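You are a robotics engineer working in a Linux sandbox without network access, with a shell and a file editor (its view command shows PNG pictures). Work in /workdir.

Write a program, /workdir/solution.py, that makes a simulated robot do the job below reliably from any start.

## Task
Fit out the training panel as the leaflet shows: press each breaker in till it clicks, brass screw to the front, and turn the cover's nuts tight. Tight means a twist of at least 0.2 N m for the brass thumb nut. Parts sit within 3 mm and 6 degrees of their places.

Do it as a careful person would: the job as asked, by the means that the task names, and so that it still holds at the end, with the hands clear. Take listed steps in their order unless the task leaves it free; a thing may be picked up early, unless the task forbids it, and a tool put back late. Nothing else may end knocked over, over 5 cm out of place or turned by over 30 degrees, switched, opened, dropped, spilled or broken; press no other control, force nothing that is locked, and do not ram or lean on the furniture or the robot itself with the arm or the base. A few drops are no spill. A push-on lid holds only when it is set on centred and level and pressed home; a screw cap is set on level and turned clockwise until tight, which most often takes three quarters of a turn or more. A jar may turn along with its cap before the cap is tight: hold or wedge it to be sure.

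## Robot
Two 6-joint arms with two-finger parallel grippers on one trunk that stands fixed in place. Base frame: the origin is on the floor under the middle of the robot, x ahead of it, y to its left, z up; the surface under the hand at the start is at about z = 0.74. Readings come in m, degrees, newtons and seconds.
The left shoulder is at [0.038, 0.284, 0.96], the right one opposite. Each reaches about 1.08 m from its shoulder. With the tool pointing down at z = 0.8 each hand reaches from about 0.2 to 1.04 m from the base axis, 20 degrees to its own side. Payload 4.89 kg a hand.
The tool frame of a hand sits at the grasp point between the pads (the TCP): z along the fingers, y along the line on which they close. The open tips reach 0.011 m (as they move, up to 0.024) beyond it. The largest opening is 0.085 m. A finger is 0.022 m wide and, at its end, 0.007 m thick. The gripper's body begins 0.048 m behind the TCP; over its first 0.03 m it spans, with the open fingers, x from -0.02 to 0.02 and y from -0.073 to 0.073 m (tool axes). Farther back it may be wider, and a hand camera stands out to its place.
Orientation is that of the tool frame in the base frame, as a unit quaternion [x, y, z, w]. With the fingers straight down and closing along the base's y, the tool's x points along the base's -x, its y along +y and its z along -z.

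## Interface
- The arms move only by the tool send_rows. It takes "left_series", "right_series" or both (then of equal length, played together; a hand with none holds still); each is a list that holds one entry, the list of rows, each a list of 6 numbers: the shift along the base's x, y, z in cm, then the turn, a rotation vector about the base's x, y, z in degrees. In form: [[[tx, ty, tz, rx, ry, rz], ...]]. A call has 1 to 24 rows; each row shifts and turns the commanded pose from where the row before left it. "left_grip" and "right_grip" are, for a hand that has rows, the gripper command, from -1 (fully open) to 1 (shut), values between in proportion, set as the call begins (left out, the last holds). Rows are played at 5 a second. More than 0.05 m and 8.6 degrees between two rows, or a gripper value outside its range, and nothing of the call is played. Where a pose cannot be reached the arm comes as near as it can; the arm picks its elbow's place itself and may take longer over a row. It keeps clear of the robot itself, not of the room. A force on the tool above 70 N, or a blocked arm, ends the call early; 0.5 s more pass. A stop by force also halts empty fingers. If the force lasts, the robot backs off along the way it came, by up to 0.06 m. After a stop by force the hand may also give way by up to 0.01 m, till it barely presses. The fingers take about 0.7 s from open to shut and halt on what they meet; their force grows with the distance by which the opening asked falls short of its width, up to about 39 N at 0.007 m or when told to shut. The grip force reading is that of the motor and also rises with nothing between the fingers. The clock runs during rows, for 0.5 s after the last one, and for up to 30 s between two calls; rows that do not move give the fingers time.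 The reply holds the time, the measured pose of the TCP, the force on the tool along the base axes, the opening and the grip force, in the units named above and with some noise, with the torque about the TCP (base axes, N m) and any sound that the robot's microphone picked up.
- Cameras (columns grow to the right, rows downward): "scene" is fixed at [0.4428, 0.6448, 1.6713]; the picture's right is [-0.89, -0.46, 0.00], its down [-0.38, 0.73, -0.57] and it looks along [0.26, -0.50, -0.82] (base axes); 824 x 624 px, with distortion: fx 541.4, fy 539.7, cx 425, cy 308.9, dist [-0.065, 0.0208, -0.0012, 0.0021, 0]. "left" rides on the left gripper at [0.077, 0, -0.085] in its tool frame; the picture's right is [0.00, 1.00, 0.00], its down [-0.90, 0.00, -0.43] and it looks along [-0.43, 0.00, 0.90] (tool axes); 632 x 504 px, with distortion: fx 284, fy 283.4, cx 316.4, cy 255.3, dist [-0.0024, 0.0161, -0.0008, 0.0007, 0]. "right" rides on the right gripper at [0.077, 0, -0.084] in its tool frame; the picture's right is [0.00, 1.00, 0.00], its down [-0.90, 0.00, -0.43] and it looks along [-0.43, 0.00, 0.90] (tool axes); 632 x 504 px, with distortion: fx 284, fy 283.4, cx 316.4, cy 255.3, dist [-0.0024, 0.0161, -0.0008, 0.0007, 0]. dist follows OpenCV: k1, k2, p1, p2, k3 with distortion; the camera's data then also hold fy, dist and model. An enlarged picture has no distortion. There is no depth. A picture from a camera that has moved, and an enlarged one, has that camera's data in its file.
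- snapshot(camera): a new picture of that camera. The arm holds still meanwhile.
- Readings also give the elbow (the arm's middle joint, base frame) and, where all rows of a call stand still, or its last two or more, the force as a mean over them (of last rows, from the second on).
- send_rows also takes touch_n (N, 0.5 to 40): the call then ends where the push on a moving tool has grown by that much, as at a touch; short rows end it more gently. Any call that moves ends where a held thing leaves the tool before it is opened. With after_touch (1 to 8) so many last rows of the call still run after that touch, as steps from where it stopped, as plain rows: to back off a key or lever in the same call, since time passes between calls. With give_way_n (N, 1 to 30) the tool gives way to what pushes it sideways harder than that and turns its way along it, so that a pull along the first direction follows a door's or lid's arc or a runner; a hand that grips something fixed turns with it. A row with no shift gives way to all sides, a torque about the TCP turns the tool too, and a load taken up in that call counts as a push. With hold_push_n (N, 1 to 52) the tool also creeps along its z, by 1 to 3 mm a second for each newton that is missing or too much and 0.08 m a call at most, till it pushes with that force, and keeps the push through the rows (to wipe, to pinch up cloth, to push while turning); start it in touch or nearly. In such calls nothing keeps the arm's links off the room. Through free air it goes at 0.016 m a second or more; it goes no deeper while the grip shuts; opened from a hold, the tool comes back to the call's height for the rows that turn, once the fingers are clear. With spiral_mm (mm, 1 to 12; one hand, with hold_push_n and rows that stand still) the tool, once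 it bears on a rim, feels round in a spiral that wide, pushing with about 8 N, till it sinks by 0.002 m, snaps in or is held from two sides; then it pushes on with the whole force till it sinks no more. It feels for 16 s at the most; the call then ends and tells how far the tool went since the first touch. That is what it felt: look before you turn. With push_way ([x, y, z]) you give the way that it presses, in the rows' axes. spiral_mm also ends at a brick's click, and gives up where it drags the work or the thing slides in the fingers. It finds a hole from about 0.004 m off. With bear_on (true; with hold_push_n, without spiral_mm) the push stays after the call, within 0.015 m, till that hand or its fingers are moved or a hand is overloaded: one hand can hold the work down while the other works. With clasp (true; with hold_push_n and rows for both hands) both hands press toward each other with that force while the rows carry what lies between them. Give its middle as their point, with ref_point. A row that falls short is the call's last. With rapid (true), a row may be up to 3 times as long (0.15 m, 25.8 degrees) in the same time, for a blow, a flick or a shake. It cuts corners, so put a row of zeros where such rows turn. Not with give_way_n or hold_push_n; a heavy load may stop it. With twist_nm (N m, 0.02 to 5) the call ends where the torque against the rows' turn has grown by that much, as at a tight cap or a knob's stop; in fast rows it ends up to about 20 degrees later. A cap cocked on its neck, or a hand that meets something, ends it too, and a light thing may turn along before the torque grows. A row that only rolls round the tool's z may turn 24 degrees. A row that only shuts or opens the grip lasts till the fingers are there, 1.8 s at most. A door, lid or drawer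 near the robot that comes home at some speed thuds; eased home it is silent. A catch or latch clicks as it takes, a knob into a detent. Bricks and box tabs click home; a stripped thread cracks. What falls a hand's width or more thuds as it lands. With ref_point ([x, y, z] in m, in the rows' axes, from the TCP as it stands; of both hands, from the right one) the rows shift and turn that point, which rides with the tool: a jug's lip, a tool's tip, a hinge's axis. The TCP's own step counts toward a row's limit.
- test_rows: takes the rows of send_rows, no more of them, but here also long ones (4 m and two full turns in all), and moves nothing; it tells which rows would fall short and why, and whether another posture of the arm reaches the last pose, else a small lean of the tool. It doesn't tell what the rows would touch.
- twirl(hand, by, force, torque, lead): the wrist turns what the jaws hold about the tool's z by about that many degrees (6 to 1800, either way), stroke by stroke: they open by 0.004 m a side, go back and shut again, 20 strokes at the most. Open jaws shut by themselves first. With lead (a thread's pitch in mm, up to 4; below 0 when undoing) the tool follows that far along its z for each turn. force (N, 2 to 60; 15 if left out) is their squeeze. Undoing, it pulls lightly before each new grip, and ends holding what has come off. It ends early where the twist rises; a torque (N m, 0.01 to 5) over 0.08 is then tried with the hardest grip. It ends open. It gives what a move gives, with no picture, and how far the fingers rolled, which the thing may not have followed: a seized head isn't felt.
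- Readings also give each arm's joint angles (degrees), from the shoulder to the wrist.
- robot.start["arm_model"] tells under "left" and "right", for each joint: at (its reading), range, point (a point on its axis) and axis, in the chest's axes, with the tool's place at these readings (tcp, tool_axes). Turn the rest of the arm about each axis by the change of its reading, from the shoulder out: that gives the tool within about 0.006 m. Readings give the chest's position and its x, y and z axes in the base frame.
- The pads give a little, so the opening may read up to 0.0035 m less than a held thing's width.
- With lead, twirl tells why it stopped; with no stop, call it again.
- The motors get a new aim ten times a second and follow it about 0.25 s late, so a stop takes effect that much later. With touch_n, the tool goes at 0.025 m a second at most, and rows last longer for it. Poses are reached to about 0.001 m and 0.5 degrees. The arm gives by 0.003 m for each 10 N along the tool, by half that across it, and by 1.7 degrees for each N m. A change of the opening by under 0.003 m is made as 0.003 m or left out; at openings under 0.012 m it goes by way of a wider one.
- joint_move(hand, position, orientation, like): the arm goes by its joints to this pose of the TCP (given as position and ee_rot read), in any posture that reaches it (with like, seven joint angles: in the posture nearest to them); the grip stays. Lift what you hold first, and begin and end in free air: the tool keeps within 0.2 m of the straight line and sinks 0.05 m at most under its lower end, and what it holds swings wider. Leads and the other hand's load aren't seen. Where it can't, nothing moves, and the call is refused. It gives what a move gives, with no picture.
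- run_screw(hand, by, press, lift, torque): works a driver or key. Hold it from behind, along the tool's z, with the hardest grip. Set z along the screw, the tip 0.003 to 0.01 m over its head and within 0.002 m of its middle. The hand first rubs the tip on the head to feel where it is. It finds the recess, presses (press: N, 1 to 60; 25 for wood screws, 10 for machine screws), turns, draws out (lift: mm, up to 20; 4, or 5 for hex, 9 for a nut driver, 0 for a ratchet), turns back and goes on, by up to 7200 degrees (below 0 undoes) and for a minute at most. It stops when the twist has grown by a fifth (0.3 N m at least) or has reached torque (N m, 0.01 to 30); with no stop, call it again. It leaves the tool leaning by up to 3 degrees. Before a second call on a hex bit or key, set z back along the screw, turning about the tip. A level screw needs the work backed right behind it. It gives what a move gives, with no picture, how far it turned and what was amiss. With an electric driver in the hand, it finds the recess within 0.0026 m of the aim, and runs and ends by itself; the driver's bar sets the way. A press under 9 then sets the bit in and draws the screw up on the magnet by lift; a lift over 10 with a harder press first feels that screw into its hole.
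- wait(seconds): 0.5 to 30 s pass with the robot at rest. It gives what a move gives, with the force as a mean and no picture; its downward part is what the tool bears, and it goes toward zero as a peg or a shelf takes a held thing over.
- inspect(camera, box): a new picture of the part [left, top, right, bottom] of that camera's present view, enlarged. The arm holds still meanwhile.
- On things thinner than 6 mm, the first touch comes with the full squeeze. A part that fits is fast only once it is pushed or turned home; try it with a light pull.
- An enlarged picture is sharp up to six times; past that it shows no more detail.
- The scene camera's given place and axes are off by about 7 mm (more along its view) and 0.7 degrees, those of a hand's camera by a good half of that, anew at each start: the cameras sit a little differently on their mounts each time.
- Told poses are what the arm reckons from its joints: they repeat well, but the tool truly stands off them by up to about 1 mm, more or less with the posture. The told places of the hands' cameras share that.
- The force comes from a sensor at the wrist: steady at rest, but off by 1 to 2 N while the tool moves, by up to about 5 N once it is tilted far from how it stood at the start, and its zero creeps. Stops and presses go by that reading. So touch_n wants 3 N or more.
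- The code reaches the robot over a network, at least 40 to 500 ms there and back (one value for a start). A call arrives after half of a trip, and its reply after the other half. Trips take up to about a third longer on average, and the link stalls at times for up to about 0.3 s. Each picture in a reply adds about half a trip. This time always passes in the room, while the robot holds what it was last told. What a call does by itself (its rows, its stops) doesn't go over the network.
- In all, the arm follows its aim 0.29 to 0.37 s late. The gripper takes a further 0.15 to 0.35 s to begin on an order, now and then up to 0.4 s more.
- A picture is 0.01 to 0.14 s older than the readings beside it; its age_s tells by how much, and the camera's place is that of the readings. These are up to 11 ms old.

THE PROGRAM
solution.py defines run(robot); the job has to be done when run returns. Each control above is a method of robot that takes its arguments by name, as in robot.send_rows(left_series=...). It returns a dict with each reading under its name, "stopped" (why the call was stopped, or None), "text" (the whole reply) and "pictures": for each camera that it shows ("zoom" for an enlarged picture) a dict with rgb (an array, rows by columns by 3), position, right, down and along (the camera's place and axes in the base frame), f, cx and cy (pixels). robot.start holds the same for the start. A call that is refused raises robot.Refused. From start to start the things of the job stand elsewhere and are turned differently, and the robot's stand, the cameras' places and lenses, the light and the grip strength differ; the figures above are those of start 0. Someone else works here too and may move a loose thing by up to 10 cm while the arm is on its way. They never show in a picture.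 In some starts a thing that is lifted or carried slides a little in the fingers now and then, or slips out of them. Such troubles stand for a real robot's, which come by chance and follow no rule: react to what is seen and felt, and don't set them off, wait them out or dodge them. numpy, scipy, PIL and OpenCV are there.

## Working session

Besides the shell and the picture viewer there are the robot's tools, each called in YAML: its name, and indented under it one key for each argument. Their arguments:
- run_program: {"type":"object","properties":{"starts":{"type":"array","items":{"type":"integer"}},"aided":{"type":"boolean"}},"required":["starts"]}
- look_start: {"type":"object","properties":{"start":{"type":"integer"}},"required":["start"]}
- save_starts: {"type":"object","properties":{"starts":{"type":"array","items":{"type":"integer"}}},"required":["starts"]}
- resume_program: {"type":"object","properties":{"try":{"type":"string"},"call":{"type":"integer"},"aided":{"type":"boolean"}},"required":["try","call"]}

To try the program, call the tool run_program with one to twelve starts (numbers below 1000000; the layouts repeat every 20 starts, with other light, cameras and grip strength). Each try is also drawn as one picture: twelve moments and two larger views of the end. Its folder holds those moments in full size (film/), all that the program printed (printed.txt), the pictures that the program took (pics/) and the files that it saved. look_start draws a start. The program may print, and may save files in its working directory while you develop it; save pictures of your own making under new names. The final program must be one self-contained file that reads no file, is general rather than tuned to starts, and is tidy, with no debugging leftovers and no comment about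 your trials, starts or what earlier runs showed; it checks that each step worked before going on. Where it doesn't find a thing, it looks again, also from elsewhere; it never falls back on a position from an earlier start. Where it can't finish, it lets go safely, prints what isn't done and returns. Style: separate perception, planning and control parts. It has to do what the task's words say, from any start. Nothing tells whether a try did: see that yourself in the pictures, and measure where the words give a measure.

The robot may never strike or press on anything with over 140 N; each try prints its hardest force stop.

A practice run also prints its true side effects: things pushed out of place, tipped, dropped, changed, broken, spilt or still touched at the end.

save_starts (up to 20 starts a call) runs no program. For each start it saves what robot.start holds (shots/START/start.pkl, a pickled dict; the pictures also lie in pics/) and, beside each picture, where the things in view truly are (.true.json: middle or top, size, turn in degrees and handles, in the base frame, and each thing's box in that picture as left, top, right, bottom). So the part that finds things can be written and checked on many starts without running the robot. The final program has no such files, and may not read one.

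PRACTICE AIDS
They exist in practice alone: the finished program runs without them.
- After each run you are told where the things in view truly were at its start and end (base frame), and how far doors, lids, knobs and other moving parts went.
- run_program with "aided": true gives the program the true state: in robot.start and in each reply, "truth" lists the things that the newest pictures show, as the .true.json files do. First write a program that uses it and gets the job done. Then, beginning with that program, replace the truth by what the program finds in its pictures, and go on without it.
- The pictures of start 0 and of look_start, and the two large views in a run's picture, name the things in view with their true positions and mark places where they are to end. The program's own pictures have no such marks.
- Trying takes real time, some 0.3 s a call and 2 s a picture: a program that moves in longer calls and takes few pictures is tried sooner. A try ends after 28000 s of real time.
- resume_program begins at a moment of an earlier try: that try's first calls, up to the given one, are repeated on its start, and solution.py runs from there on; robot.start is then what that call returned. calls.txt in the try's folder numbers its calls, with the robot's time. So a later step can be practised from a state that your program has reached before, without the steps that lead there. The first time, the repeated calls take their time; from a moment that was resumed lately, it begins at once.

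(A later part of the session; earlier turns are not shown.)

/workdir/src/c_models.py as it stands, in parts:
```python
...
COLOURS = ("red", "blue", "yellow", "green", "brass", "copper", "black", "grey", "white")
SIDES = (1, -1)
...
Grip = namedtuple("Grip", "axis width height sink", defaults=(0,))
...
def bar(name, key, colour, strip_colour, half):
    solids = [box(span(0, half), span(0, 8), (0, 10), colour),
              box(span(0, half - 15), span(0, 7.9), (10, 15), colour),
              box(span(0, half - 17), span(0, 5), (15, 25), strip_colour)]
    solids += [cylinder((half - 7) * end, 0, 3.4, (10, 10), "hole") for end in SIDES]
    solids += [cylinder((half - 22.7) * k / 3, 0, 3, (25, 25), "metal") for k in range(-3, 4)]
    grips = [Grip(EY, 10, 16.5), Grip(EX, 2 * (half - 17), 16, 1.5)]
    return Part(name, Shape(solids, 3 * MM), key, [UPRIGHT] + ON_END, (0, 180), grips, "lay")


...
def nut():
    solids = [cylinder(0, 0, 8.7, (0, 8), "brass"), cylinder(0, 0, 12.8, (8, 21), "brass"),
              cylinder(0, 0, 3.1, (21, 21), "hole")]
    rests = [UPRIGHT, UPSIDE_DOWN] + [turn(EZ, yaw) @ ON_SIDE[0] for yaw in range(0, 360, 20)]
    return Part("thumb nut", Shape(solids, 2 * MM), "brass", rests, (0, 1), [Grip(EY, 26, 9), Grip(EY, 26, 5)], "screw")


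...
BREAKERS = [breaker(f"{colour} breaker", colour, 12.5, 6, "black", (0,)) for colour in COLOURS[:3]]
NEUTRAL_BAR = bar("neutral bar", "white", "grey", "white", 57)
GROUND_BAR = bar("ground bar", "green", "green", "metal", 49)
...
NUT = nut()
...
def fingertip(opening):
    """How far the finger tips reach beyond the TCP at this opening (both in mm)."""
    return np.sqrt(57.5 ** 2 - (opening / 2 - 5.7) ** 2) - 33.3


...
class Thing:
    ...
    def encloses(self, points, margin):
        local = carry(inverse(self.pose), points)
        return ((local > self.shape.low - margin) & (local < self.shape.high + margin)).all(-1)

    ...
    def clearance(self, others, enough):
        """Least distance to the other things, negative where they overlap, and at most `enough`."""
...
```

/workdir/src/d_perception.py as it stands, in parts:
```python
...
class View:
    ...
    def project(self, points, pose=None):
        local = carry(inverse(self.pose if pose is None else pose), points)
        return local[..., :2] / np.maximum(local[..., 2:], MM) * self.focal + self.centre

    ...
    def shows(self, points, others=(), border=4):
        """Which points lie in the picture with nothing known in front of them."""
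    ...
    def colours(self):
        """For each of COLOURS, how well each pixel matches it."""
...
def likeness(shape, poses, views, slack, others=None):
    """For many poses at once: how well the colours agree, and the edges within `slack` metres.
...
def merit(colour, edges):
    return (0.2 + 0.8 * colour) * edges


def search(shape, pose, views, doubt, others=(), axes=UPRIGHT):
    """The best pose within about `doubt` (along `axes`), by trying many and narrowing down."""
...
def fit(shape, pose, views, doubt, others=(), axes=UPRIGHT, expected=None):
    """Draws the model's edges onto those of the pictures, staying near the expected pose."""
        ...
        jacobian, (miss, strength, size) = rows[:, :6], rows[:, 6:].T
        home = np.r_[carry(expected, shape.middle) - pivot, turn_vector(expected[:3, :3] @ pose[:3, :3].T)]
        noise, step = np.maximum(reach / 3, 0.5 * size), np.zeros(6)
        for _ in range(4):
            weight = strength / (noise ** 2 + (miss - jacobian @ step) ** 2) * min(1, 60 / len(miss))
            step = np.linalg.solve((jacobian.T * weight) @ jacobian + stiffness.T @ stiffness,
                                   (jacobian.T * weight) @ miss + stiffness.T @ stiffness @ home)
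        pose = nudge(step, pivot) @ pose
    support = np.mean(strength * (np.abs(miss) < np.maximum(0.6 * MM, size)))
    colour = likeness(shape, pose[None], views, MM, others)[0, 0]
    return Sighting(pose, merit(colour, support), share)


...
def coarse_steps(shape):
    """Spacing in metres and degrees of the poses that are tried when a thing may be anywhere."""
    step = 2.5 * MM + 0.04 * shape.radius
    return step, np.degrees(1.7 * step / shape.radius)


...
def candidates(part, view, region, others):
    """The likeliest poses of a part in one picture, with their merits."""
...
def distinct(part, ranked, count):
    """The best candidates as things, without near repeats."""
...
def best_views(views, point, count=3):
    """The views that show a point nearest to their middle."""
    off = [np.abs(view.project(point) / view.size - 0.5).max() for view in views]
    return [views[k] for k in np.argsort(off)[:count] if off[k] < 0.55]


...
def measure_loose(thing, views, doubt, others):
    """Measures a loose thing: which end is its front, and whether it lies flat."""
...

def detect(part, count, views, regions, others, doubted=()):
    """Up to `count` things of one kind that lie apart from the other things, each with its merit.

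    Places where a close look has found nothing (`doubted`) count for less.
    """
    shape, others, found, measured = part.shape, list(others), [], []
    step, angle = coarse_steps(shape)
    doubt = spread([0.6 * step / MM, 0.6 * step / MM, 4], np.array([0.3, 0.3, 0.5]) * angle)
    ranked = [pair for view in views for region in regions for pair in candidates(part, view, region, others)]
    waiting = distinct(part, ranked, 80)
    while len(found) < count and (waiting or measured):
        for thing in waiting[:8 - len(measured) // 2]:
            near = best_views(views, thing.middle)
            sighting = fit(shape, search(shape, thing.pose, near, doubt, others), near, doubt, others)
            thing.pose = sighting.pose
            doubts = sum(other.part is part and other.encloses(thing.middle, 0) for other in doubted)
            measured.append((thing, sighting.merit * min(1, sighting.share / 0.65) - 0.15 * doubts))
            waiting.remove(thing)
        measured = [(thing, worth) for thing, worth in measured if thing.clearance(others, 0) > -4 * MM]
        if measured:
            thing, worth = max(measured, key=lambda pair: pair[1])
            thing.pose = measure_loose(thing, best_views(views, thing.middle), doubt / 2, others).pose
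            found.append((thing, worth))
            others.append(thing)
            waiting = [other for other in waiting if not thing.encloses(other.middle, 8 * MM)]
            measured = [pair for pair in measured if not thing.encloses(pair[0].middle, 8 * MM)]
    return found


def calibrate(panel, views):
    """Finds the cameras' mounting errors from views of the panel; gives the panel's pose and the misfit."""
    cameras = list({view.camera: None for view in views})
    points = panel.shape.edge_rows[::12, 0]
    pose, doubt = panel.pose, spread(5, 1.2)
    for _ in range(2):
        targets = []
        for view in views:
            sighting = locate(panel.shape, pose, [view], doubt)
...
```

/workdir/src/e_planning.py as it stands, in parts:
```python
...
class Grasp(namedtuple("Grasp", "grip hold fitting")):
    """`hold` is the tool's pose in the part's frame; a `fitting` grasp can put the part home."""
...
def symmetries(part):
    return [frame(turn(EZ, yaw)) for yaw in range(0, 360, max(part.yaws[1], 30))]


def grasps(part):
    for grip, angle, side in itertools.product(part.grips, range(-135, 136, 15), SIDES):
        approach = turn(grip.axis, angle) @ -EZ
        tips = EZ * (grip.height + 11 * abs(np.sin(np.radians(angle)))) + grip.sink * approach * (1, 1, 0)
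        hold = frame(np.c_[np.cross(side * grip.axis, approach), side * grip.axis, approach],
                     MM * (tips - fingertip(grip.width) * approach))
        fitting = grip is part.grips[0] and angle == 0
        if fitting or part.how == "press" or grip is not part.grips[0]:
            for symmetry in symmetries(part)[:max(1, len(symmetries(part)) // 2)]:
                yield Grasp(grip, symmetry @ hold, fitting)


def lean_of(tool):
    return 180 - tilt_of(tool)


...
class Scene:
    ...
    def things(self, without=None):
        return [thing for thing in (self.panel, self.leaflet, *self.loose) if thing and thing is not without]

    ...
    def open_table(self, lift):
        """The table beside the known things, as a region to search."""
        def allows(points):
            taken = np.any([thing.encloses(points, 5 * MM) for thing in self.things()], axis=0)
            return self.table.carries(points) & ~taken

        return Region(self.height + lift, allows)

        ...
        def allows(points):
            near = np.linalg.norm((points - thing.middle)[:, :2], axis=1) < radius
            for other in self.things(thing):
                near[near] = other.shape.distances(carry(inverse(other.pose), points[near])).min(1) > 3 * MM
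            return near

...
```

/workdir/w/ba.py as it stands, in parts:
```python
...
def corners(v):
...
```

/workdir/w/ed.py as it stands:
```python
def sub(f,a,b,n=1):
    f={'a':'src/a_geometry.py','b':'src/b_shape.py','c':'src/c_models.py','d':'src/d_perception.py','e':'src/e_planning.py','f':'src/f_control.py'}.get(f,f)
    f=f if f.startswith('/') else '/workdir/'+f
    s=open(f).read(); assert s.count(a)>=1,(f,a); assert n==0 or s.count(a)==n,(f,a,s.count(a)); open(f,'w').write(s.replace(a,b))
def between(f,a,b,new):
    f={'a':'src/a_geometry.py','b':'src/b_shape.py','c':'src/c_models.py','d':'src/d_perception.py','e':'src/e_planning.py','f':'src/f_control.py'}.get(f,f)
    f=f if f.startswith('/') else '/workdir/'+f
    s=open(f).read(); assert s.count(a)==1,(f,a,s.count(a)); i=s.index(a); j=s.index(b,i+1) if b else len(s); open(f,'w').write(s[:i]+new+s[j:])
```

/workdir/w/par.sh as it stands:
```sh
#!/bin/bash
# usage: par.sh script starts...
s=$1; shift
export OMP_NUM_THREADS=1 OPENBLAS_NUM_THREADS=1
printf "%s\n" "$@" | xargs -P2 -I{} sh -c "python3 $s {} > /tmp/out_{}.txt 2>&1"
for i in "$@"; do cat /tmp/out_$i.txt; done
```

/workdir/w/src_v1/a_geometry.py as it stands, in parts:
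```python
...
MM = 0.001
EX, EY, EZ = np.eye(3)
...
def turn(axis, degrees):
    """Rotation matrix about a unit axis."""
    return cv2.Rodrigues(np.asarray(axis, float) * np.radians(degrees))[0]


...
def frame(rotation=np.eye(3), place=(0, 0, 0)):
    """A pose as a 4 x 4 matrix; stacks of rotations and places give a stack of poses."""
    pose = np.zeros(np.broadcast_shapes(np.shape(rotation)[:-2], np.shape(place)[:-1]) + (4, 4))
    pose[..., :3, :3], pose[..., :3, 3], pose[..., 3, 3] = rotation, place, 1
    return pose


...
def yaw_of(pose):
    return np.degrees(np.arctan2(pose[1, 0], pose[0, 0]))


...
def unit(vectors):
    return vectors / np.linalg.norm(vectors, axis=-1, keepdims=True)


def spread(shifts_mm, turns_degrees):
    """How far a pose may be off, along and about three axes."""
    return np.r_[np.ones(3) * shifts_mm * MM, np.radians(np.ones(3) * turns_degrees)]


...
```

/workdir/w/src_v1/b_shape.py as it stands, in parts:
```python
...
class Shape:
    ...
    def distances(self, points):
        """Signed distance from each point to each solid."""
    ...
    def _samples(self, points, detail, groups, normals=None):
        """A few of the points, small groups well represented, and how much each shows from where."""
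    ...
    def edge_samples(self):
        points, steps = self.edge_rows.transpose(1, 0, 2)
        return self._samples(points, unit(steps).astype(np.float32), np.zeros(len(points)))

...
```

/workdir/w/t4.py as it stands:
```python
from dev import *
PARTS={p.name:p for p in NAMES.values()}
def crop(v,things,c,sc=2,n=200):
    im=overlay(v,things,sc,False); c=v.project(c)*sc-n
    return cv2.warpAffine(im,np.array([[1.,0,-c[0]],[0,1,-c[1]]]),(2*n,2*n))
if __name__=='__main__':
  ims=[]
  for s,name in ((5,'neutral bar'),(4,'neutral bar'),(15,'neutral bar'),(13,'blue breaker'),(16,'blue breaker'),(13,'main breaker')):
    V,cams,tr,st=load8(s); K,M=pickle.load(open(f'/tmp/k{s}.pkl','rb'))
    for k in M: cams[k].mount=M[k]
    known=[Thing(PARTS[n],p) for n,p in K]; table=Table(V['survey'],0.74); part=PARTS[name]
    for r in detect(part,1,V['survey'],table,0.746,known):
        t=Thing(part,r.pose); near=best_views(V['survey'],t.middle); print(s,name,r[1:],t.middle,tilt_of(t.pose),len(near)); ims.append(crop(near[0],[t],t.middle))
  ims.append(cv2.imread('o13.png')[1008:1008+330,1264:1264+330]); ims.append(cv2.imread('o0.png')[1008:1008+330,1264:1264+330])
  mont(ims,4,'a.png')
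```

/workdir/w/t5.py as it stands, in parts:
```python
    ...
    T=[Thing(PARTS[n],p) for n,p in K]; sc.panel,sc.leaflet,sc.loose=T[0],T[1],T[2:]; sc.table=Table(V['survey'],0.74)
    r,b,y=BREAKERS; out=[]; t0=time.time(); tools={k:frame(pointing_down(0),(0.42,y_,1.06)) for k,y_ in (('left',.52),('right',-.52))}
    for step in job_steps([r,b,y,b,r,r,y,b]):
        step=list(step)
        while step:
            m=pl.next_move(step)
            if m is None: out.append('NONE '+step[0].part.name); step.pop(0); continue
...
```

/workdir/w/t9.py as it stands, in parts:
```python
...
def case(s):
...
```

View /workdir/w/a.png

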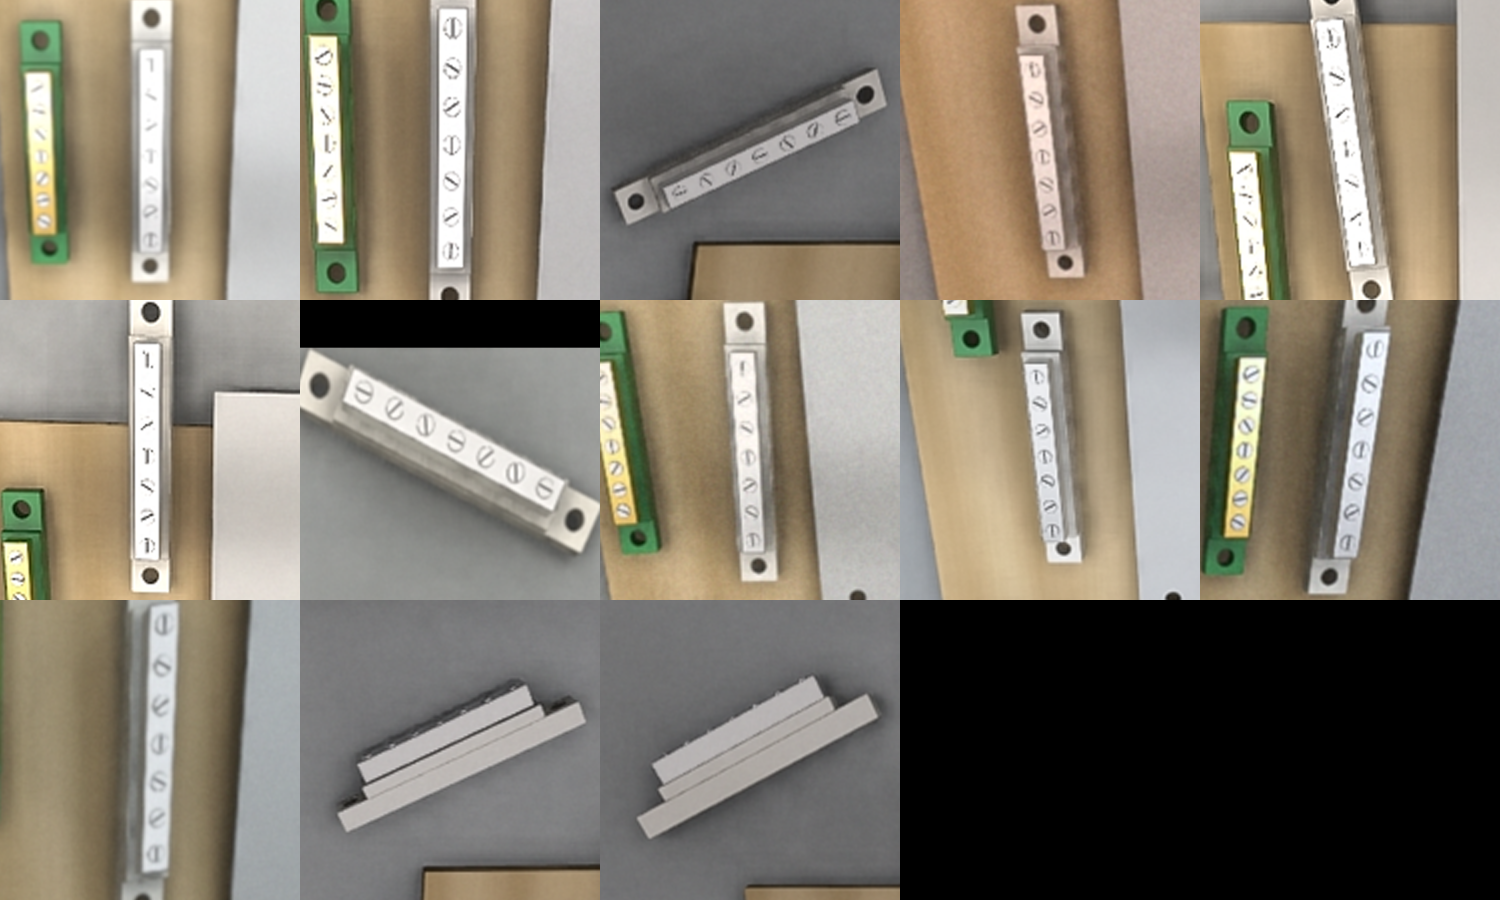

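```bash
cd /workdir/w; python3 - <<'E'
from ed import *
sub('c','''3.4, (10, 10), "hole")''','''3.4, (10, 10), "black")''')
sub('b','''        return self._samples(points, unit(steps).astype(np.float32), np.zeros(len(points)))''','''        return self._samples(points, unit(steps).astype(np.float32), np.abs(steps).argmax(1))''')
sub('d','''    support = np.mean(strength * (np.abs(miss) < np.maximum(0.6 * MM, size)))
''','''    axis = np.concatenate([np.abs(steps).argmax(1) for _, _, steps in visible])
    agreeing = strength * (np.abs(miss) < np.maximum(0.6 * MM, size))
    support = np.average(agreeing, weights=np.bincount(axis)[axis] ** -0.5)
''')
E
cat > t10.py <<'E'
from t9 import *
views,sc,c=case(13); part=NEUTRAL_BAR; print(c, sc.open_table(0.006).allows(c[None]))
for k,v in enumerate(views):
    p=v.project(c)
    if (p>0).all() and (p<v.size).all():
        poses=np.array([frame(turn(EZ,y),c-part.shape.middle) for y in range(0,180,4)]); L=likeness(part.shape,poses,[v],0.003); b=merit(*L).argmax()
        print(k,p,v.colours[COLOURS.index('white'),int(p[1]),int(p[0])],b*4,L[:,b], v.shows(c[None],sc.things()))
E
python3 t10.py; python3 t9.py
```

```text
[0.378 0.141 0.753] [ True]
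7 [372.056  51.15 ] 1.0 68 [0.923 0.565] [ True]
0 1.0s [(4, 0), (8, 90), (11, 0), (63, 90)] 0.52
1 1.3s [(3, 0), (10, 0)] 0.64
4 0.7s [(0, 90), (6, 0), (15, 90)] 0.57
5 1.6s [(4, 90), (6, 0), (7, 90), (17, 90), (24, 0)] 0.42
6 0.9s [(1, 0), (10, 90), (29, 90)] 0.52
10 1.4s [(0, 0), (2, 90), (4, 0), (6, 90), (7, 90), (11, 90)] 0.53
13 1.5s [(15, 90), (18, 0), (72, 90)] 0.5
14 1.2s [(10, 0), (33, 0)] 0.44
15 1.6s [(0, 0), (1, 90), (4, 0), (7, 90), (14, 90)] 0.61
16 0.9s [(17, 0), (20, 0), (22, 90), (35, 90)] 0.54
('010_start7', 0, 22, (0.644, 0.222, 0.762)) 1.1s [(1, 0), (6, 90), (25, 90)] 0.57
('009_start4', 23, 31, (0.517, 0.227, 0.748)) 0.8s [(0, 90), (4, 90)] 0.59
('009_start4', 35, 43, (0.517, 0.227, 0.748)) 1.3s [(0, 90)] 0.64
```

```bash
cd /workdir/w; python3 - <<'E'
from ed import *
between('d','def detect(','def calibrate(','''def detect(part, count, views, regions, others, doubted=()):
    """Up to `count` things of one kind that lie apart from the other things, each with its worth.

    Places where a close look has found nothing (`doubted`) are worth less.
    """
    shape, others, found, measured = part.shape, list(others), [], []
    step, angle = coarse_steps(shape)
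    doubt = spread([0.6 * step / MM, 0.6 * step / MM, 4], np.array([0.3, 0.3, 0.5]) * angle)
    ranked = [pair for view in views for region in regions for pair in candidates(part, view, region, others)]
    waiting = distinct(part, ranked, 80)

    def best_with(batch):
        for thing in batch:
            waiting.remove(thing)
            near = best_views(views, thing.middle)
            thing.pose, worth, share = fit(shape, search(shape, thing.pose, near, doubt, others), near, doubt, others)
            doubts = sum(other.part is part and other.encloses(thing.middle, 0) for other in doubted)
            measured.append((thing, worth * min(1, share / 0.65) - 0.15 * doubts))
        measured[:] = [pair for pair in measured if pair[0].clearance(others, 0) > -4 * MM]
        return max(measured, key=lambda pair: pair[1], default=(None, 0))

    for _ in range(count):
        thing, worth = best_with(waiting[:8 - len(measured) // 2])
        while waiting and worth < 0.5:
            thing, worth = best_with(waiting[:4])
        if thing is None:
            break
        thing, worth = best_with([rival for rival in waiting if thing.encloses(rival.middle, 0)][:6])
        thing.pose = measure_loose(thing, best_views(views, thing.middle), doubt / 2, others).pose
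        found.append((thing, worth))
        others.append(thing)
        waiting[:] = [other for other in waiting if not thing.encloses(other.middle, 8 * MM)]
        measured[:] = [pair for pair in measured if not thing.encloses(pair[0].middle, 8 * MM)]
    return found


''')
sub('d','waiting[:8 - len(measured) // 2]','waiting[:max(2, 8 - len(measured) // 2)]')
E
./par.sh t1.py 0 1 4 5 6 10 13 14 15 16
```

```text
0 81s pane 50/10 | leaf 67/42 | cove 91/19 | red  71[e4 y44 t90/90] 65 57/25 | blue 64 63 55/- | yell 75 60/17 | main 70/29 | grou 54/- | thum 85 80/28 | neut 59/24
1 92s pane 59/11 | leaf 72/42 | cove 70/24 | red  65 62 60/- | blue 68 63 53/31 | yell 71 63/25 | main 49/- | grou 55/- | thum 83[e2 y-0 t10/0] 74/26 | neut 60/37
4 85s pane 53/14 | leaf 71/37 | cove 91/23 | red  69 60 59/- | blue 57 50 45/- | yell 77 58/- | main 50/34 | grou 63/- | thum 90 87/5 | neut 72/29
5 80s pane 63/21 | leaf 43/26 | cove 86/31 | red  80[e9 y0 t0/0] 76 74/- | blue 74 64 63/17 | yell 81 69/- | main 63/25 | grou 69/- | thum 80 79/14 | neut 60/37
6 74s pane 65/8 | leaf 69/37 | cove 92/19 | red  67 61 57/8 | blue 68 64 70/11 | yell 72 71/22 | main 58/32 | grou 72/- | thum 90 88/19 | neut 64/33
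10 83s pane 63[e12 y0 t0/0]/12 | leaf 46/34 | cove 87/24 | red  71 69 64/- | blue 66 64 63/- | yell 82 74/- | main 65/19 | grou 67/- | thum 92 87/31 | neut 71/26
13 77s pane 48/12 | leaf 48/28 | cove 86/29 | red  75 75[e5 y0 t0/0] 66/24 | blue 89 65 58/46 | yell 84 74/- | main 57/17 | grou 71/- | thum 87 87/18 | neut 59/30
14 78s pane 71/10 | leaf 67/36 | cove 96/22 | red  74 66 64/- | blue 63 60 60/- | yell 79 78/20 | main 64/30 | grou 70/- | thum 86 82/15 | neut 66/26
15 79s pane 61/12 | leaf 50/34 | cove 92/23 | red  78 64 64/41 | blue 71 60 52/- | yell 83 69/- | main 60/- | grou 77/- | thum 88 89/17 | neut 66/32
16 73s pane 57/12 | leaf 71/30 | cove 73/19 | red  70 70 69/12 | blue 62 60[e4 y0 t0/0] 60/34 | yell 79[e5 y0 t0/0] 75/- | main 74/24 | grou 53/- | thum 80 79/14 | neut 57/33
```

```bash
cd /workdir/w; python3 - <<'E'
from ed import *
sub('w/t5.py',"    r,b,y=BREAKERS;","""    if os.environ.get('TOPPLE'):
        rng=np.random.default_rng(s)
        for t in sc.loose:
            if t.part in (NEUTRAL_BAR,GROUND_BAR,NUT):
                R=turn(EZ,yaw_of(t.pose)+rng.normal()*10)@(t.part.rests[1+rng.integers(2)]); m=t.middle; m[2]=t.bottom+np.ptp(t.shape.corners@R[2])/2
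                t.pose=frame(R,m-R@t.shape.middle)
    r,b,y=BREAKERS;""")
sub('w/t5.py',"        while step:\n","        while step and len(out)<40:\n")
E
TOPPLE=1 ./par.sh t5.py 0 1 4 5 6 10 13 14 15 16 | sed 's/ [lr]:\(red\|blu\|yel\|mai\|cov\)\[[0-9,]*\]/ ./g'
```

```text
0 9s l:neu(g80 l0>0 t90 0.67,0.24)[14,16] l:neu(g80 l30>60 t0 0.64,0.24)[10,22] l:neu[18,9] l:gro(g64 l0>0 t90 0.67,0.24)[9,16] l:gro(g64 l30>60 t0 0.56,0.20)[10,16] l:gro[18,17] . . . . r:blu(g42 l0>0 t0 0.60,-0.06)[10,12] . r:red(g25.0 l0>0 t0 0.60,-0.06)[6,8] . r:red(g42 l45>45 t0 0.60,-0.04)[21,22] . r:yel(g42 l30>60 t0 0.60,-0.06)[12,18] . r:blu(g25.0 l0>0 t0 0.60,-0.06)[11,12] . . NONE thumb nut NONE thumb nut
1 7s l:neu(g80 l30>60 t0 0.50,0.28)[17,20] l:neu[18,9] l:gro(g64 l30>60 t0 0.52,0.16)[9,33] l:gro[18,6] . . . . . . . r:blu(g42 l45>45 t0 0.54,-0.02)[29,24] . r:blu(g42 l45>45 t0 0.90,-0.24)[29,22] . . l:thu(g26 l0>0 t90 0.55,0.25)[13,24] r:thu(g26 l30>60 t0 0.50,0.16)[14,23] l:thu[22,14] NONE thumb nut
4 7s r:neu(g80 l30>60 t0 0.44,0.16)[22,24] r:neu[18,11] r:gro(g64 l0>0 t90 0.77,0.15)[13,8] l:gro(g64 l0>0 t90 0.77,0.13)[17,11] l:gro(g64 l30>60 t0 0.44,0.14)[10,18] l:gro[18,11] . . . . . . . . . . l:thu(g26 l0>0 t90 0.75,0.13)[9,7] l:thu(g26 l30>60 t0 0.72,0.12)[30,31] l:thu[24,4] NONE thumb nut
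5 10s l:neu(g80 l30>60 t0 0.62,0.12)[16,27] l:neu[18,7] r:gro(g64 l30>60 t0 0.54,0.14)[21,19] r:gro[18,12] . . . . . . . . r:blu(g42 l45>45 t0 0.42,-0.52)[21,40] . . l:thu(g26 l0>0 t90 0.63,0.13)[10,8] r:thu(g26 l30>60 t0 0.54,0.14)[10,16] r:thu[24,17] l:thu(g26 l0>0 t90 0.63,0.13)[8,8] r:thu(g26 l30>60 t0 0.54,0.14)[19,16] l:thu[8,4]
6 6s l:gro(g64 l30>60 t0 0.60,0.18)[18,19] l:gro[18,17] l:neu(g80 l30>30 t90 0.61,0.18)[23,14] l:neu(g80 l30>60 t0 0.56,0.12)[14,22] r:neu[19,13] . . . . . . r:red(g25.0 l0>0 t0 0.58,-0.14)[11,7] . r:yel(g42 l30>60 t0 0.58,-0.14)[14,18] . r:blu(g42 l45>45 t0 0.58,-0.14)[36,25] . . NONE thumb nut NONE thumb nut
10 8s r:gro(g64 l30>60 t0 0.42,0.26)[23,20] r:gro[18,13] r:neu(g80 l30>30 t90 0.41,0.25)[20,7] l:neu(g80 l30>60 t0 0.44,-0.06)[20,21] l:neu[18,7] . . . . . . . r:red(g42 l45>45 t0 0.50,-0.06)[20,19] . r:blu(g42 l45>45 t0 0.50,-0.06)[20,19] . . l:thu(g26 l0>0 t90 0.65,0.20)[8,6] l:thu(g26 l0>0 t90 0.66,0.17)[2,15] l:thu(g26 l30>60 t0 0.66,0.18)[30,25] r:thu[15,16] NONE thumb nut
13 6s r:neu(g80 l30>60 t0 0.46,0.06)[26,19] r:neu[18,11] l:gro(g64 l30>60 t0 0.46,0.04)[13,21] l:gro[18,16] . . . . . . . . r:blu(g42 l30>60 t0 0.44,-0.16)[14,20] . . l:thu(g26 l0>0 t90 0.81,0.21)[12,14] l:thu(g26 l30>60 t0 0.90,0.28)[30,31] l:thu[20,17] NONE thumb nut
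14 5s l:gro(g64 l30>60 t0 0.58,0.14)[15,18] l:gro[18,13] NONE neutral bar r:mai(g53.0 l0>0 t0 0.58,0.00)[16,12] . . . . . . . . r:yel(g42 l0>0 t90 0.57,-0.22)[10,11] r:yel(g42 l45>45 t0 0.60,-0.12)[12,16] . . NONE thumb nut NONE thumb nut
15 33s r:neu(g80 l30>60 t0 0.44,-0.04)[23,19] l:neu[16,8] l:gro(g64 l30>60 t0 0.42,0.18)[14,24] l:gro[18,8] . . . . . . . . r:red(g42 l45>45 t0 0.52,-0.14)[34,24] . . l:thu(g26 l0>0 t90 0.69,0.14)[9,7] l:thu(g26 l0>0 t90 0.71,0.12)[2,4] l:thu(g26 l0>0 t90 0.71,0.12)[2,2] l:thu(g26 l0>0 t90 0.71,0.12)[2,2] l:thu(g26 l0>0 t90 0.71,0.12)[2,2] l:thu(g26 l0>0 t90 0.71,0.12)[2,2] l:thu(g26 l0>0 t90 0.71,0.12)[2,2] l:thu(g26 l0>0 t90 0.71,0.12)[2,2] l:thu(g26 l0>0 t90 0.71,0.12)[2,2] l:thu(g26 l0>0 t90 0.71,0.12)[2,2] l:thu(g26 l0>0 t90 0.71,0.12)[2,2] l:thu(g26 l0>0 t90 0.71,0.12)[2,2] l:thu(g26 l0>0 t90 0.71,0.12)[2,2] l:thu(g26 l0>0 t90 0.71,0.12)[2,2] l:thu(g26 l0>0 t90 0.71,0.12)[2,2] l:thu(g26 l0>0 t90 0.71,0.12)[2,2] l:thu(g26 l0>0 t90 0.71,0.12)[2,2] l:thu(g26 l0>0 t90 0.71,0.12)[2,2] l:thu(g26 l0>0 t90 0.71,0.12)[2,2] l:thu(g26 l0>0 t90 0.71,0.12)[2,2] l:thu(g26 l0>0 t90 0.71,0.12)[2,2] l:thu(g26 l0>0 t90 0.71,0.12)[2,2] l:thu(g26 l0>0 t90 0.71,0.12)[2,2] l:thu(g26 l0>0 t90 0.71,0.12)[2,2] l:thu(g26 l0>0 t90 0.71,0.12)[2,2]
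16 6s r:neu(g80 l30>60 t0 0.56,0.12)[23,19] l:neu[13,24] l:gro(g64 l30>60 t0 0.58,0.04)[9,34] l:gro[18,8] r:mai(g42 l0>0 t90 0.53,-0.08)[30,13] l:mai(g42 l30>60 t0 0.56,0.02)[13,29] . . . . . . . . . . NONE thumb nut NONE thumb nut
```

```bash
cd /workdir/w; python3 - <<'E'
from ed import *
between('e','def grasps(','def lean_of','''def grasps(part):
    """The ways to hold a part in which the pads overlap it by 4 mm at least."""
    for grip, angle, side in itertools.product(part.grips, range(-150, 151, 15), SIDES):
        approach = turn(grip.axis, angle) @ -EZ
        tips = EZ * (grip.height + 11 * abs(np.sin(np.radians(angle)))) + grip.sink * approach * (1, 1, 0)
        across = np.cross(side * grip.axis, approach)
        pad = tips - 4 * approach + (grip.width / 2 - 1.5) * grip.axis + np.outer(np.arange(-10, 11), across)
        if part.shape.distances(MM * pad).min() < 0:
            hold = frame(np.c_[across, side * grip.axis, approach], MM * (tips - fingertip(grip.width) * approach))
            for symmetry in symmetries(part)[:max(1, len(symmetries(part)) // 2)]:
                yield Grasp(grip, symmetry @ hold, grip is part.grips[0] and angle == 0)


''')
sub('c','[Grip(EY, 26, 9), Grip(EY, 26, 5)]','[Grip(EY, 26, 8.5), Grip(EY, 26, 3)]')
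E
TOPPLE=1 ./par.sh t5.py 0 1 4 5 6 10 13 14 15 16 | sed 's/ [lr]:\(red\|blu\|yel\|mai\|cov\)\[[0-9,]*\]/ ./g; s/ r:\(red\|blu\|yel\|mai\)([^)]*)\[[0-9,]*\]/ R/g' | cut -c1-700
```

```text
0 16s l:neu(g80 l0>0 t90 0.67,0.24)[14,16] l:neu(g80 l30>60 t0 0.64,0.24)[10,22] l:neu[18,9] l:gro(g64 l0>0 t90 0.67,0.24)[9,16] l:gro(g64 l30>60 t0 0.56,0.20)[10,16] l:gro[18,17] . . . . R . R . R . R . R . . l:thu(g26 l30>60 t90 0.67,0.25)[10,19] r:thu(g26 l30>60 t0 0.66,0.24)[12,20] l:thu[17,6] l:thu(g26 l30>60 t90 0.67,0.25)[9,19] r:thu(g26 l30>60 t0 0.66,0.24)[22,20] l:thu[17,19]
1 13s l:neu(g80 l30>60 t0 0.50,0.28)[17,20] l:neu[18,9] l:gro(g64 l30>60 t0 0.52,0.16)[9,33] l:gro[18,6] . . . . . . . R . R . . l:thu(g26 l0>0 t90 0.55,0.25)[13,24] r:thu(g26 l30>60 t0 0.50,0.16)[14,23] l:thu[22,14] l:thu(g26 l30>60 t90 0.50,0.11)[10,31] l:thu(g26 l30>60 t0 0.50,0.12)[19,17] r:thu[23,5]
4 15s r:neu(g80 l30>60 t0 0.44,0.16)[22,24] r:neu[18,11] r:gro(g64 l0>0 t90 0.77,0.15)[13,8] l:gro(g64 l0>0 t90 0.77,0.13)[17,11] l:gro(g64 l30>60 t0 0.44,0.14)[10,18] l:gro[18,11] . . . . . . . . . . l:thu(g26 l0>0 t90 0.75,0.13)[9,7] l:thu(g26 l30>60 t0 0.72,0.12)[30,31] l:thu[24,4] l:thu(g26 l30>60 t90 0.62,0.15)[9,23] r:thu(g26 l0>0 t90 0.65,0.11)[17,31] l:thu(g26 l60>30 t0 0.66,0.12)[11,23] r:thu[29,17]
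5 16s l:neu(g80 l30>60 t0 0.62,0.12)[16,27] l:neu[18,7] r:gro(g64 l30>60 t0 0.54,0.14)[21,19] r:gro[18,12] . . . . . . . . R . . l:thu(g26 l0>0 t90 0.63,0.13)[10,8] r:thu(g26 l30>60 t0 0.54,0.14)[10,16] r:thu[24,17] l:thu(g26 l0>0 t90 0.63,0.13)[8,8] r:thu(g26 l30>60 t0 0.54,0.14)[19,16] l:thu[8,4]
6 13s l:gro(g64 l30>60 t0 0.60,0.18)[18,19] l:gro[18,17] l:neu(g80 l30>30 t90 0.61,0.18)[23,14] l:neu(g80 l30>60 t0 0.56,0.12)[14,22] r:neu[19,13] . . . . . . R . R . R . . l:thu(g26 l30>60 t90 0.57,0.15)[16,21] r:thu(g26 l30>60 t0 0.56,0.12)[12,20] l:thu[20,7] l:thu(g26 l30>60 t90 0.57,0.15)[11,20] r:thu(g26 l30>60 t0 0.54,0.04)[22,19] l:thu[20,14]
10 25s r:gro(g64 l30>60 t0 0.42,0.26)[23,20] r:gro[18,13] r:neu(g80 l30>30 t90 0.41,0.25)[20,7] l:neu(g80 l30>60 t0 0.44,-0.06)[20,21] l:neu[18,7] . . . . . . . R . R . . l:thu(g26 l30>60 t90 0.71,0.19)[11,21] l:thu(g26 l0>0 t90 0.63,0.20)[15,7] l:thu(g26 l0>0 t90 0.71,0.17)[13,15] l:thu(g26 l30>60 t0 0.70,0.18)[10,21] l:thu[20,17] l:thu(g26 l0>0 t90 0.65,0.20)[9,4] l:thu(g26 l0>0 t90 0.66,0.17)[2,15] l:thu(g26 l30>60 t0 0.66,0.18)[30,25] r:thu[15,3]
13 11s r:neu(g80 l30>60 t0 0.46,0.06)[26,19] r:neu[18,11] l:gro(g64 l30>60 t0 0.46,0.04)[13,21] l:gro[18,16] . . . . . . . . R . . l:thu(g26 l0>0 t90 0.81,0.21)[12,14] l:thu(g26 l30>60 t0 0.90,0.28)[30,31] l:thu[20,17] l:thu(g26 l30>60 t90 0.44,0.01)[11,21] r:thu(g26 l60>30 t0 0.44,0.00)[30,19] r:thu[11,8]
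14 11s l:gro(g64 l30>60 t0 0.58,0.14)[15,18] l:gro[18,13] NONE neutral bar R . . . . . . . . R R . . l:thu(g26 l30>60 t90 0.90,0.09)[13,24] r:thu(g26 l60>30 t0 0.62,0.04)[30,26] l:thu[22,12] l:thu(g26 l30>60 t90 0.90,0.09)[10,24] r:thu(g26 l60>30 t0 0.62,0.04)[36,26] r:thu[10,5]
15 120s r:neu(g80 l30>60 t0 0.44,-0.04)[23,19] l:neu[16,8] l:gro(g64 l30>60 t0 0.42,0.18)[14,24] l:gro[18,8] . . . . . . . . R . . l:thu(g26 l30>60 t90 0.45,-0.11)[12,35] l:thu(g26 l0>0 t90 0.69,0.14)[22,7] r:thu(g26 l0>0 t90 0.45,-0.11)[12,7] l:thu(g26 l0>0 t90 0.71,0.12)[2,4] r:thu(g26 l0>0 t90 0.45,-0.11)[2,2] l:thu(g26 l0>0 t90 0.71,0.12)[2,2] r:thu(g26 l0>0 t90 0.45,-0.11)[2,2] l:thu(g26 l0>0 t90 0.71,0.12)[2,2] r:thu(g26 l0>0 t90 0.45,-0.11)[2,2] l:thu(g26 l0>0 t90 0.71,0.12)[2,2] r:thu(g26 l0>0 t90 0.45,-0.11)[2,2] l:thu(g26 l0>0 t90 0.71,0.12)[2,2] r:thu(g26 l0>0 t90 0.45,-0.11)[2,2] l:thu(g26 l0>0 t90 0.71,0.12)[2,2] r:thu(g26 l0>0 t90 0.45,-0.11)[2,2] l:thu(g26 l0>0 t90 0.71,0.12)[
16 11s r:neu(g80 l30>60 t0 0.56,0.12)[23,19] l:neu[13,24] l:gro(g64 l30>60 t0 0.58,0.04)[9,34] l:gro[18,8] R l:mai(g42 l30>60 t0 0.56,0.02)[13,29] . . . . . . . . . . l:thu(g26 l30>60 t90 0.60,0.11)[18,21] r:thu(g26 l30>60 t0 0.58,0.04)[10,17] r:thu[20,13] NONE thumb nut
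```

```bash
cd /workdir && wc -l src/*.py && cat w/build.sh && cat w/debug.py
```

```text
   99 src/a_geometry.py
  161 src/b_shape.py
  169 src/c_models.py
  423 src/d_perception.py
  306 src/e_planning.py
  484 src/f_control.py
 1642 total
#!/bin/bash
cd /workdir
cat src/*.py > solution.py
for f in "$@"; do cat w/$f.py >> solution.py; done
python3 -m pyflakes solution.py 2>/dev/null; python3 -c "import ast;ast.parse(open('solution.py').read())"; wc -l solution.py


# ---------------- development logging ----------------
import pickle as _pk, time as _tm, traceback as _tb
np.set_printoptions(suppress=True, precision=1, linewidth=200)
_LOG = open('log.txt', 'w'); _W = []; _VIEWS = []; _N = [0]
def _log(*a):
    clock = _W[0].arms['left'].readings['clock'] if _W else 0
    print(f'{_N[0]:4d} {clock:6.1f}', *a, file=_LOG, flush=True)
def _pan(p):
    P = _W[0].scene.panel
    return carry(inverse(P.pose), p) * 1000 if P else p * 1000
def _wrap(owner, name, after):
    f = owner[name] if isinstance(owner, dict) else getattr(owner, name)
    def g(*a, **k):
        r = f(*a, **k); after(r, *a, **k); return r
    if isinstance(owner, dict): owner[name] = g
    else: setattr(owner, name, g)
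_wrap(Worker, '__init__', lambda r, s, robot: _W.append(s))
_call = Arm.call
def _dcall(s, control, **k):
    _N[0] += 1
    try: return _call(s, control, **k)
    finally:
        o = s.readings; rows = k.get(s.side + '_series', [[]])[0]
        opt = {a: (round(b, 2) if isinstance(b, float) else b) for a, b in k.items() if 'series' not in a}
        _log('   ', s.side[0], control[:5], len(rows), opt, 'at', _pan(s.pose[:3, 3]), 'F', s.read('contact_force'), 'w', round(s.opening, 1), s.sounds[-1:] if s.sounds and s.sounds[-1] else '', (o['stopped'] or '')[:150],
             [l for l in o['text'].split('\n') if l.startswith(('fingers', 'strokes'))] if control == 'twirl' else '')
Arm.call = _dcall
def _looked(v, s, *a):
    _N[0] += 1; v.number = len(_VIEWS); _VIEWS.append(0)
    _pk.dump(dict(picture=dict(rgb=cv2.imencode('.png', v.rgb)[1], right=v.told[:3, 0], down=v.told[:3, 1], along=v.told[:3, 2], position=v.told[:3, 3], f=v.focal, cx=v.centre[0], cy=v.centre[1]), side=s.side, tool=s.pose, opening=s.opening,
                  mount=s.camera.mount, colour=s.camera.table_colour, load=s.load and (s.load.part.name, s.load.pose), filled=[(q.part.name, q.place) for q in _W[0].scene.filled],
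                  things=[(t.part.name, t.pose) for t in _W[0].scene.things()]), open(f'v{v.number}.pkl', 'wb'))
    _log('  view', v.number)
_wrap(Arm, 'look', _looked)
_locate = locate; _quiet = [0]
def locate(shape, pose, views, doubt, others=(), axes=UPRIGHT, margin=0.02):
    r = _locate(shape, pose, views, doubt, others, axes, margin)
    if not _quiet[0]:
        name = ([p.name for p in (LEAFLET, *[p for p, _ in STOCK]) if p.shape is shape] + ['panel'])[0]
        _log('  locate', name, f'merit {r.merit:.2f} share {r.share:.2f} moved', axes.T @ (carry(r.pose, shape.middle) - carry(pose, shape.middle)) * 1000, np.degrees(axes.T @ turn_vector(r.pose[:3, :3] @ pose[:3, :3].T)))
    return r
def _hush(name, after):
    f = globals()[name]
    def g(*a):
        _quiet[0] += 1; t = _tm.process_time()
        try: r = f(*a)
        finally: _quiet[0] -= 1
        after(r, _tm.process_time() - t, *a); return r
    globals()[name] = g
_hush('detect', lambda r, t, part, *a: _log('detect', part.name, f'{t:.1f}s', [(round(float(w), 2), (q.middle * 1000).round().tolist(), round(yaw_of(q.pose)), round(tilt_of(q.pose))) for q, w in r]))
_hush('calibrate', lambda r, t, *a: _log('calibrate', r[0][:3, 3] * 1000, round(yaw_of(r[0]), 2), r[1:], [np.r_[q.camera.mount[:3, 3] * 1000, np.degrees(turn_vector(q.camera.mount[:3, :3]))] for q in _W[0].arms.values()]))
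_wrap(Planner, 'next_move', lambda m, *a: _log('MOVE', m and (m.side, m.thing.part.name, m.thing.middle * 1000, 'tilt', round(tilt_of(m.thing.pose)), 'grip', m.grasp.grip.width, 'lean', round(180 - tilt_of(m.thing.pose @ m.grasp.hold)), 'seat' if m.seat else 'relay', np.array(m.seat.place) * 1000 if m.seat else m.target[:3, 3] * 1000)))
_wrap(Mishap, '__init__', lambda r, s, *a: _log('MISHAP', a))
_wrap(Scene, 'fill', lambda r, s, seat: _log('FILLED', seat.part.name))
Job.MOST_MISHAPS = 5
```

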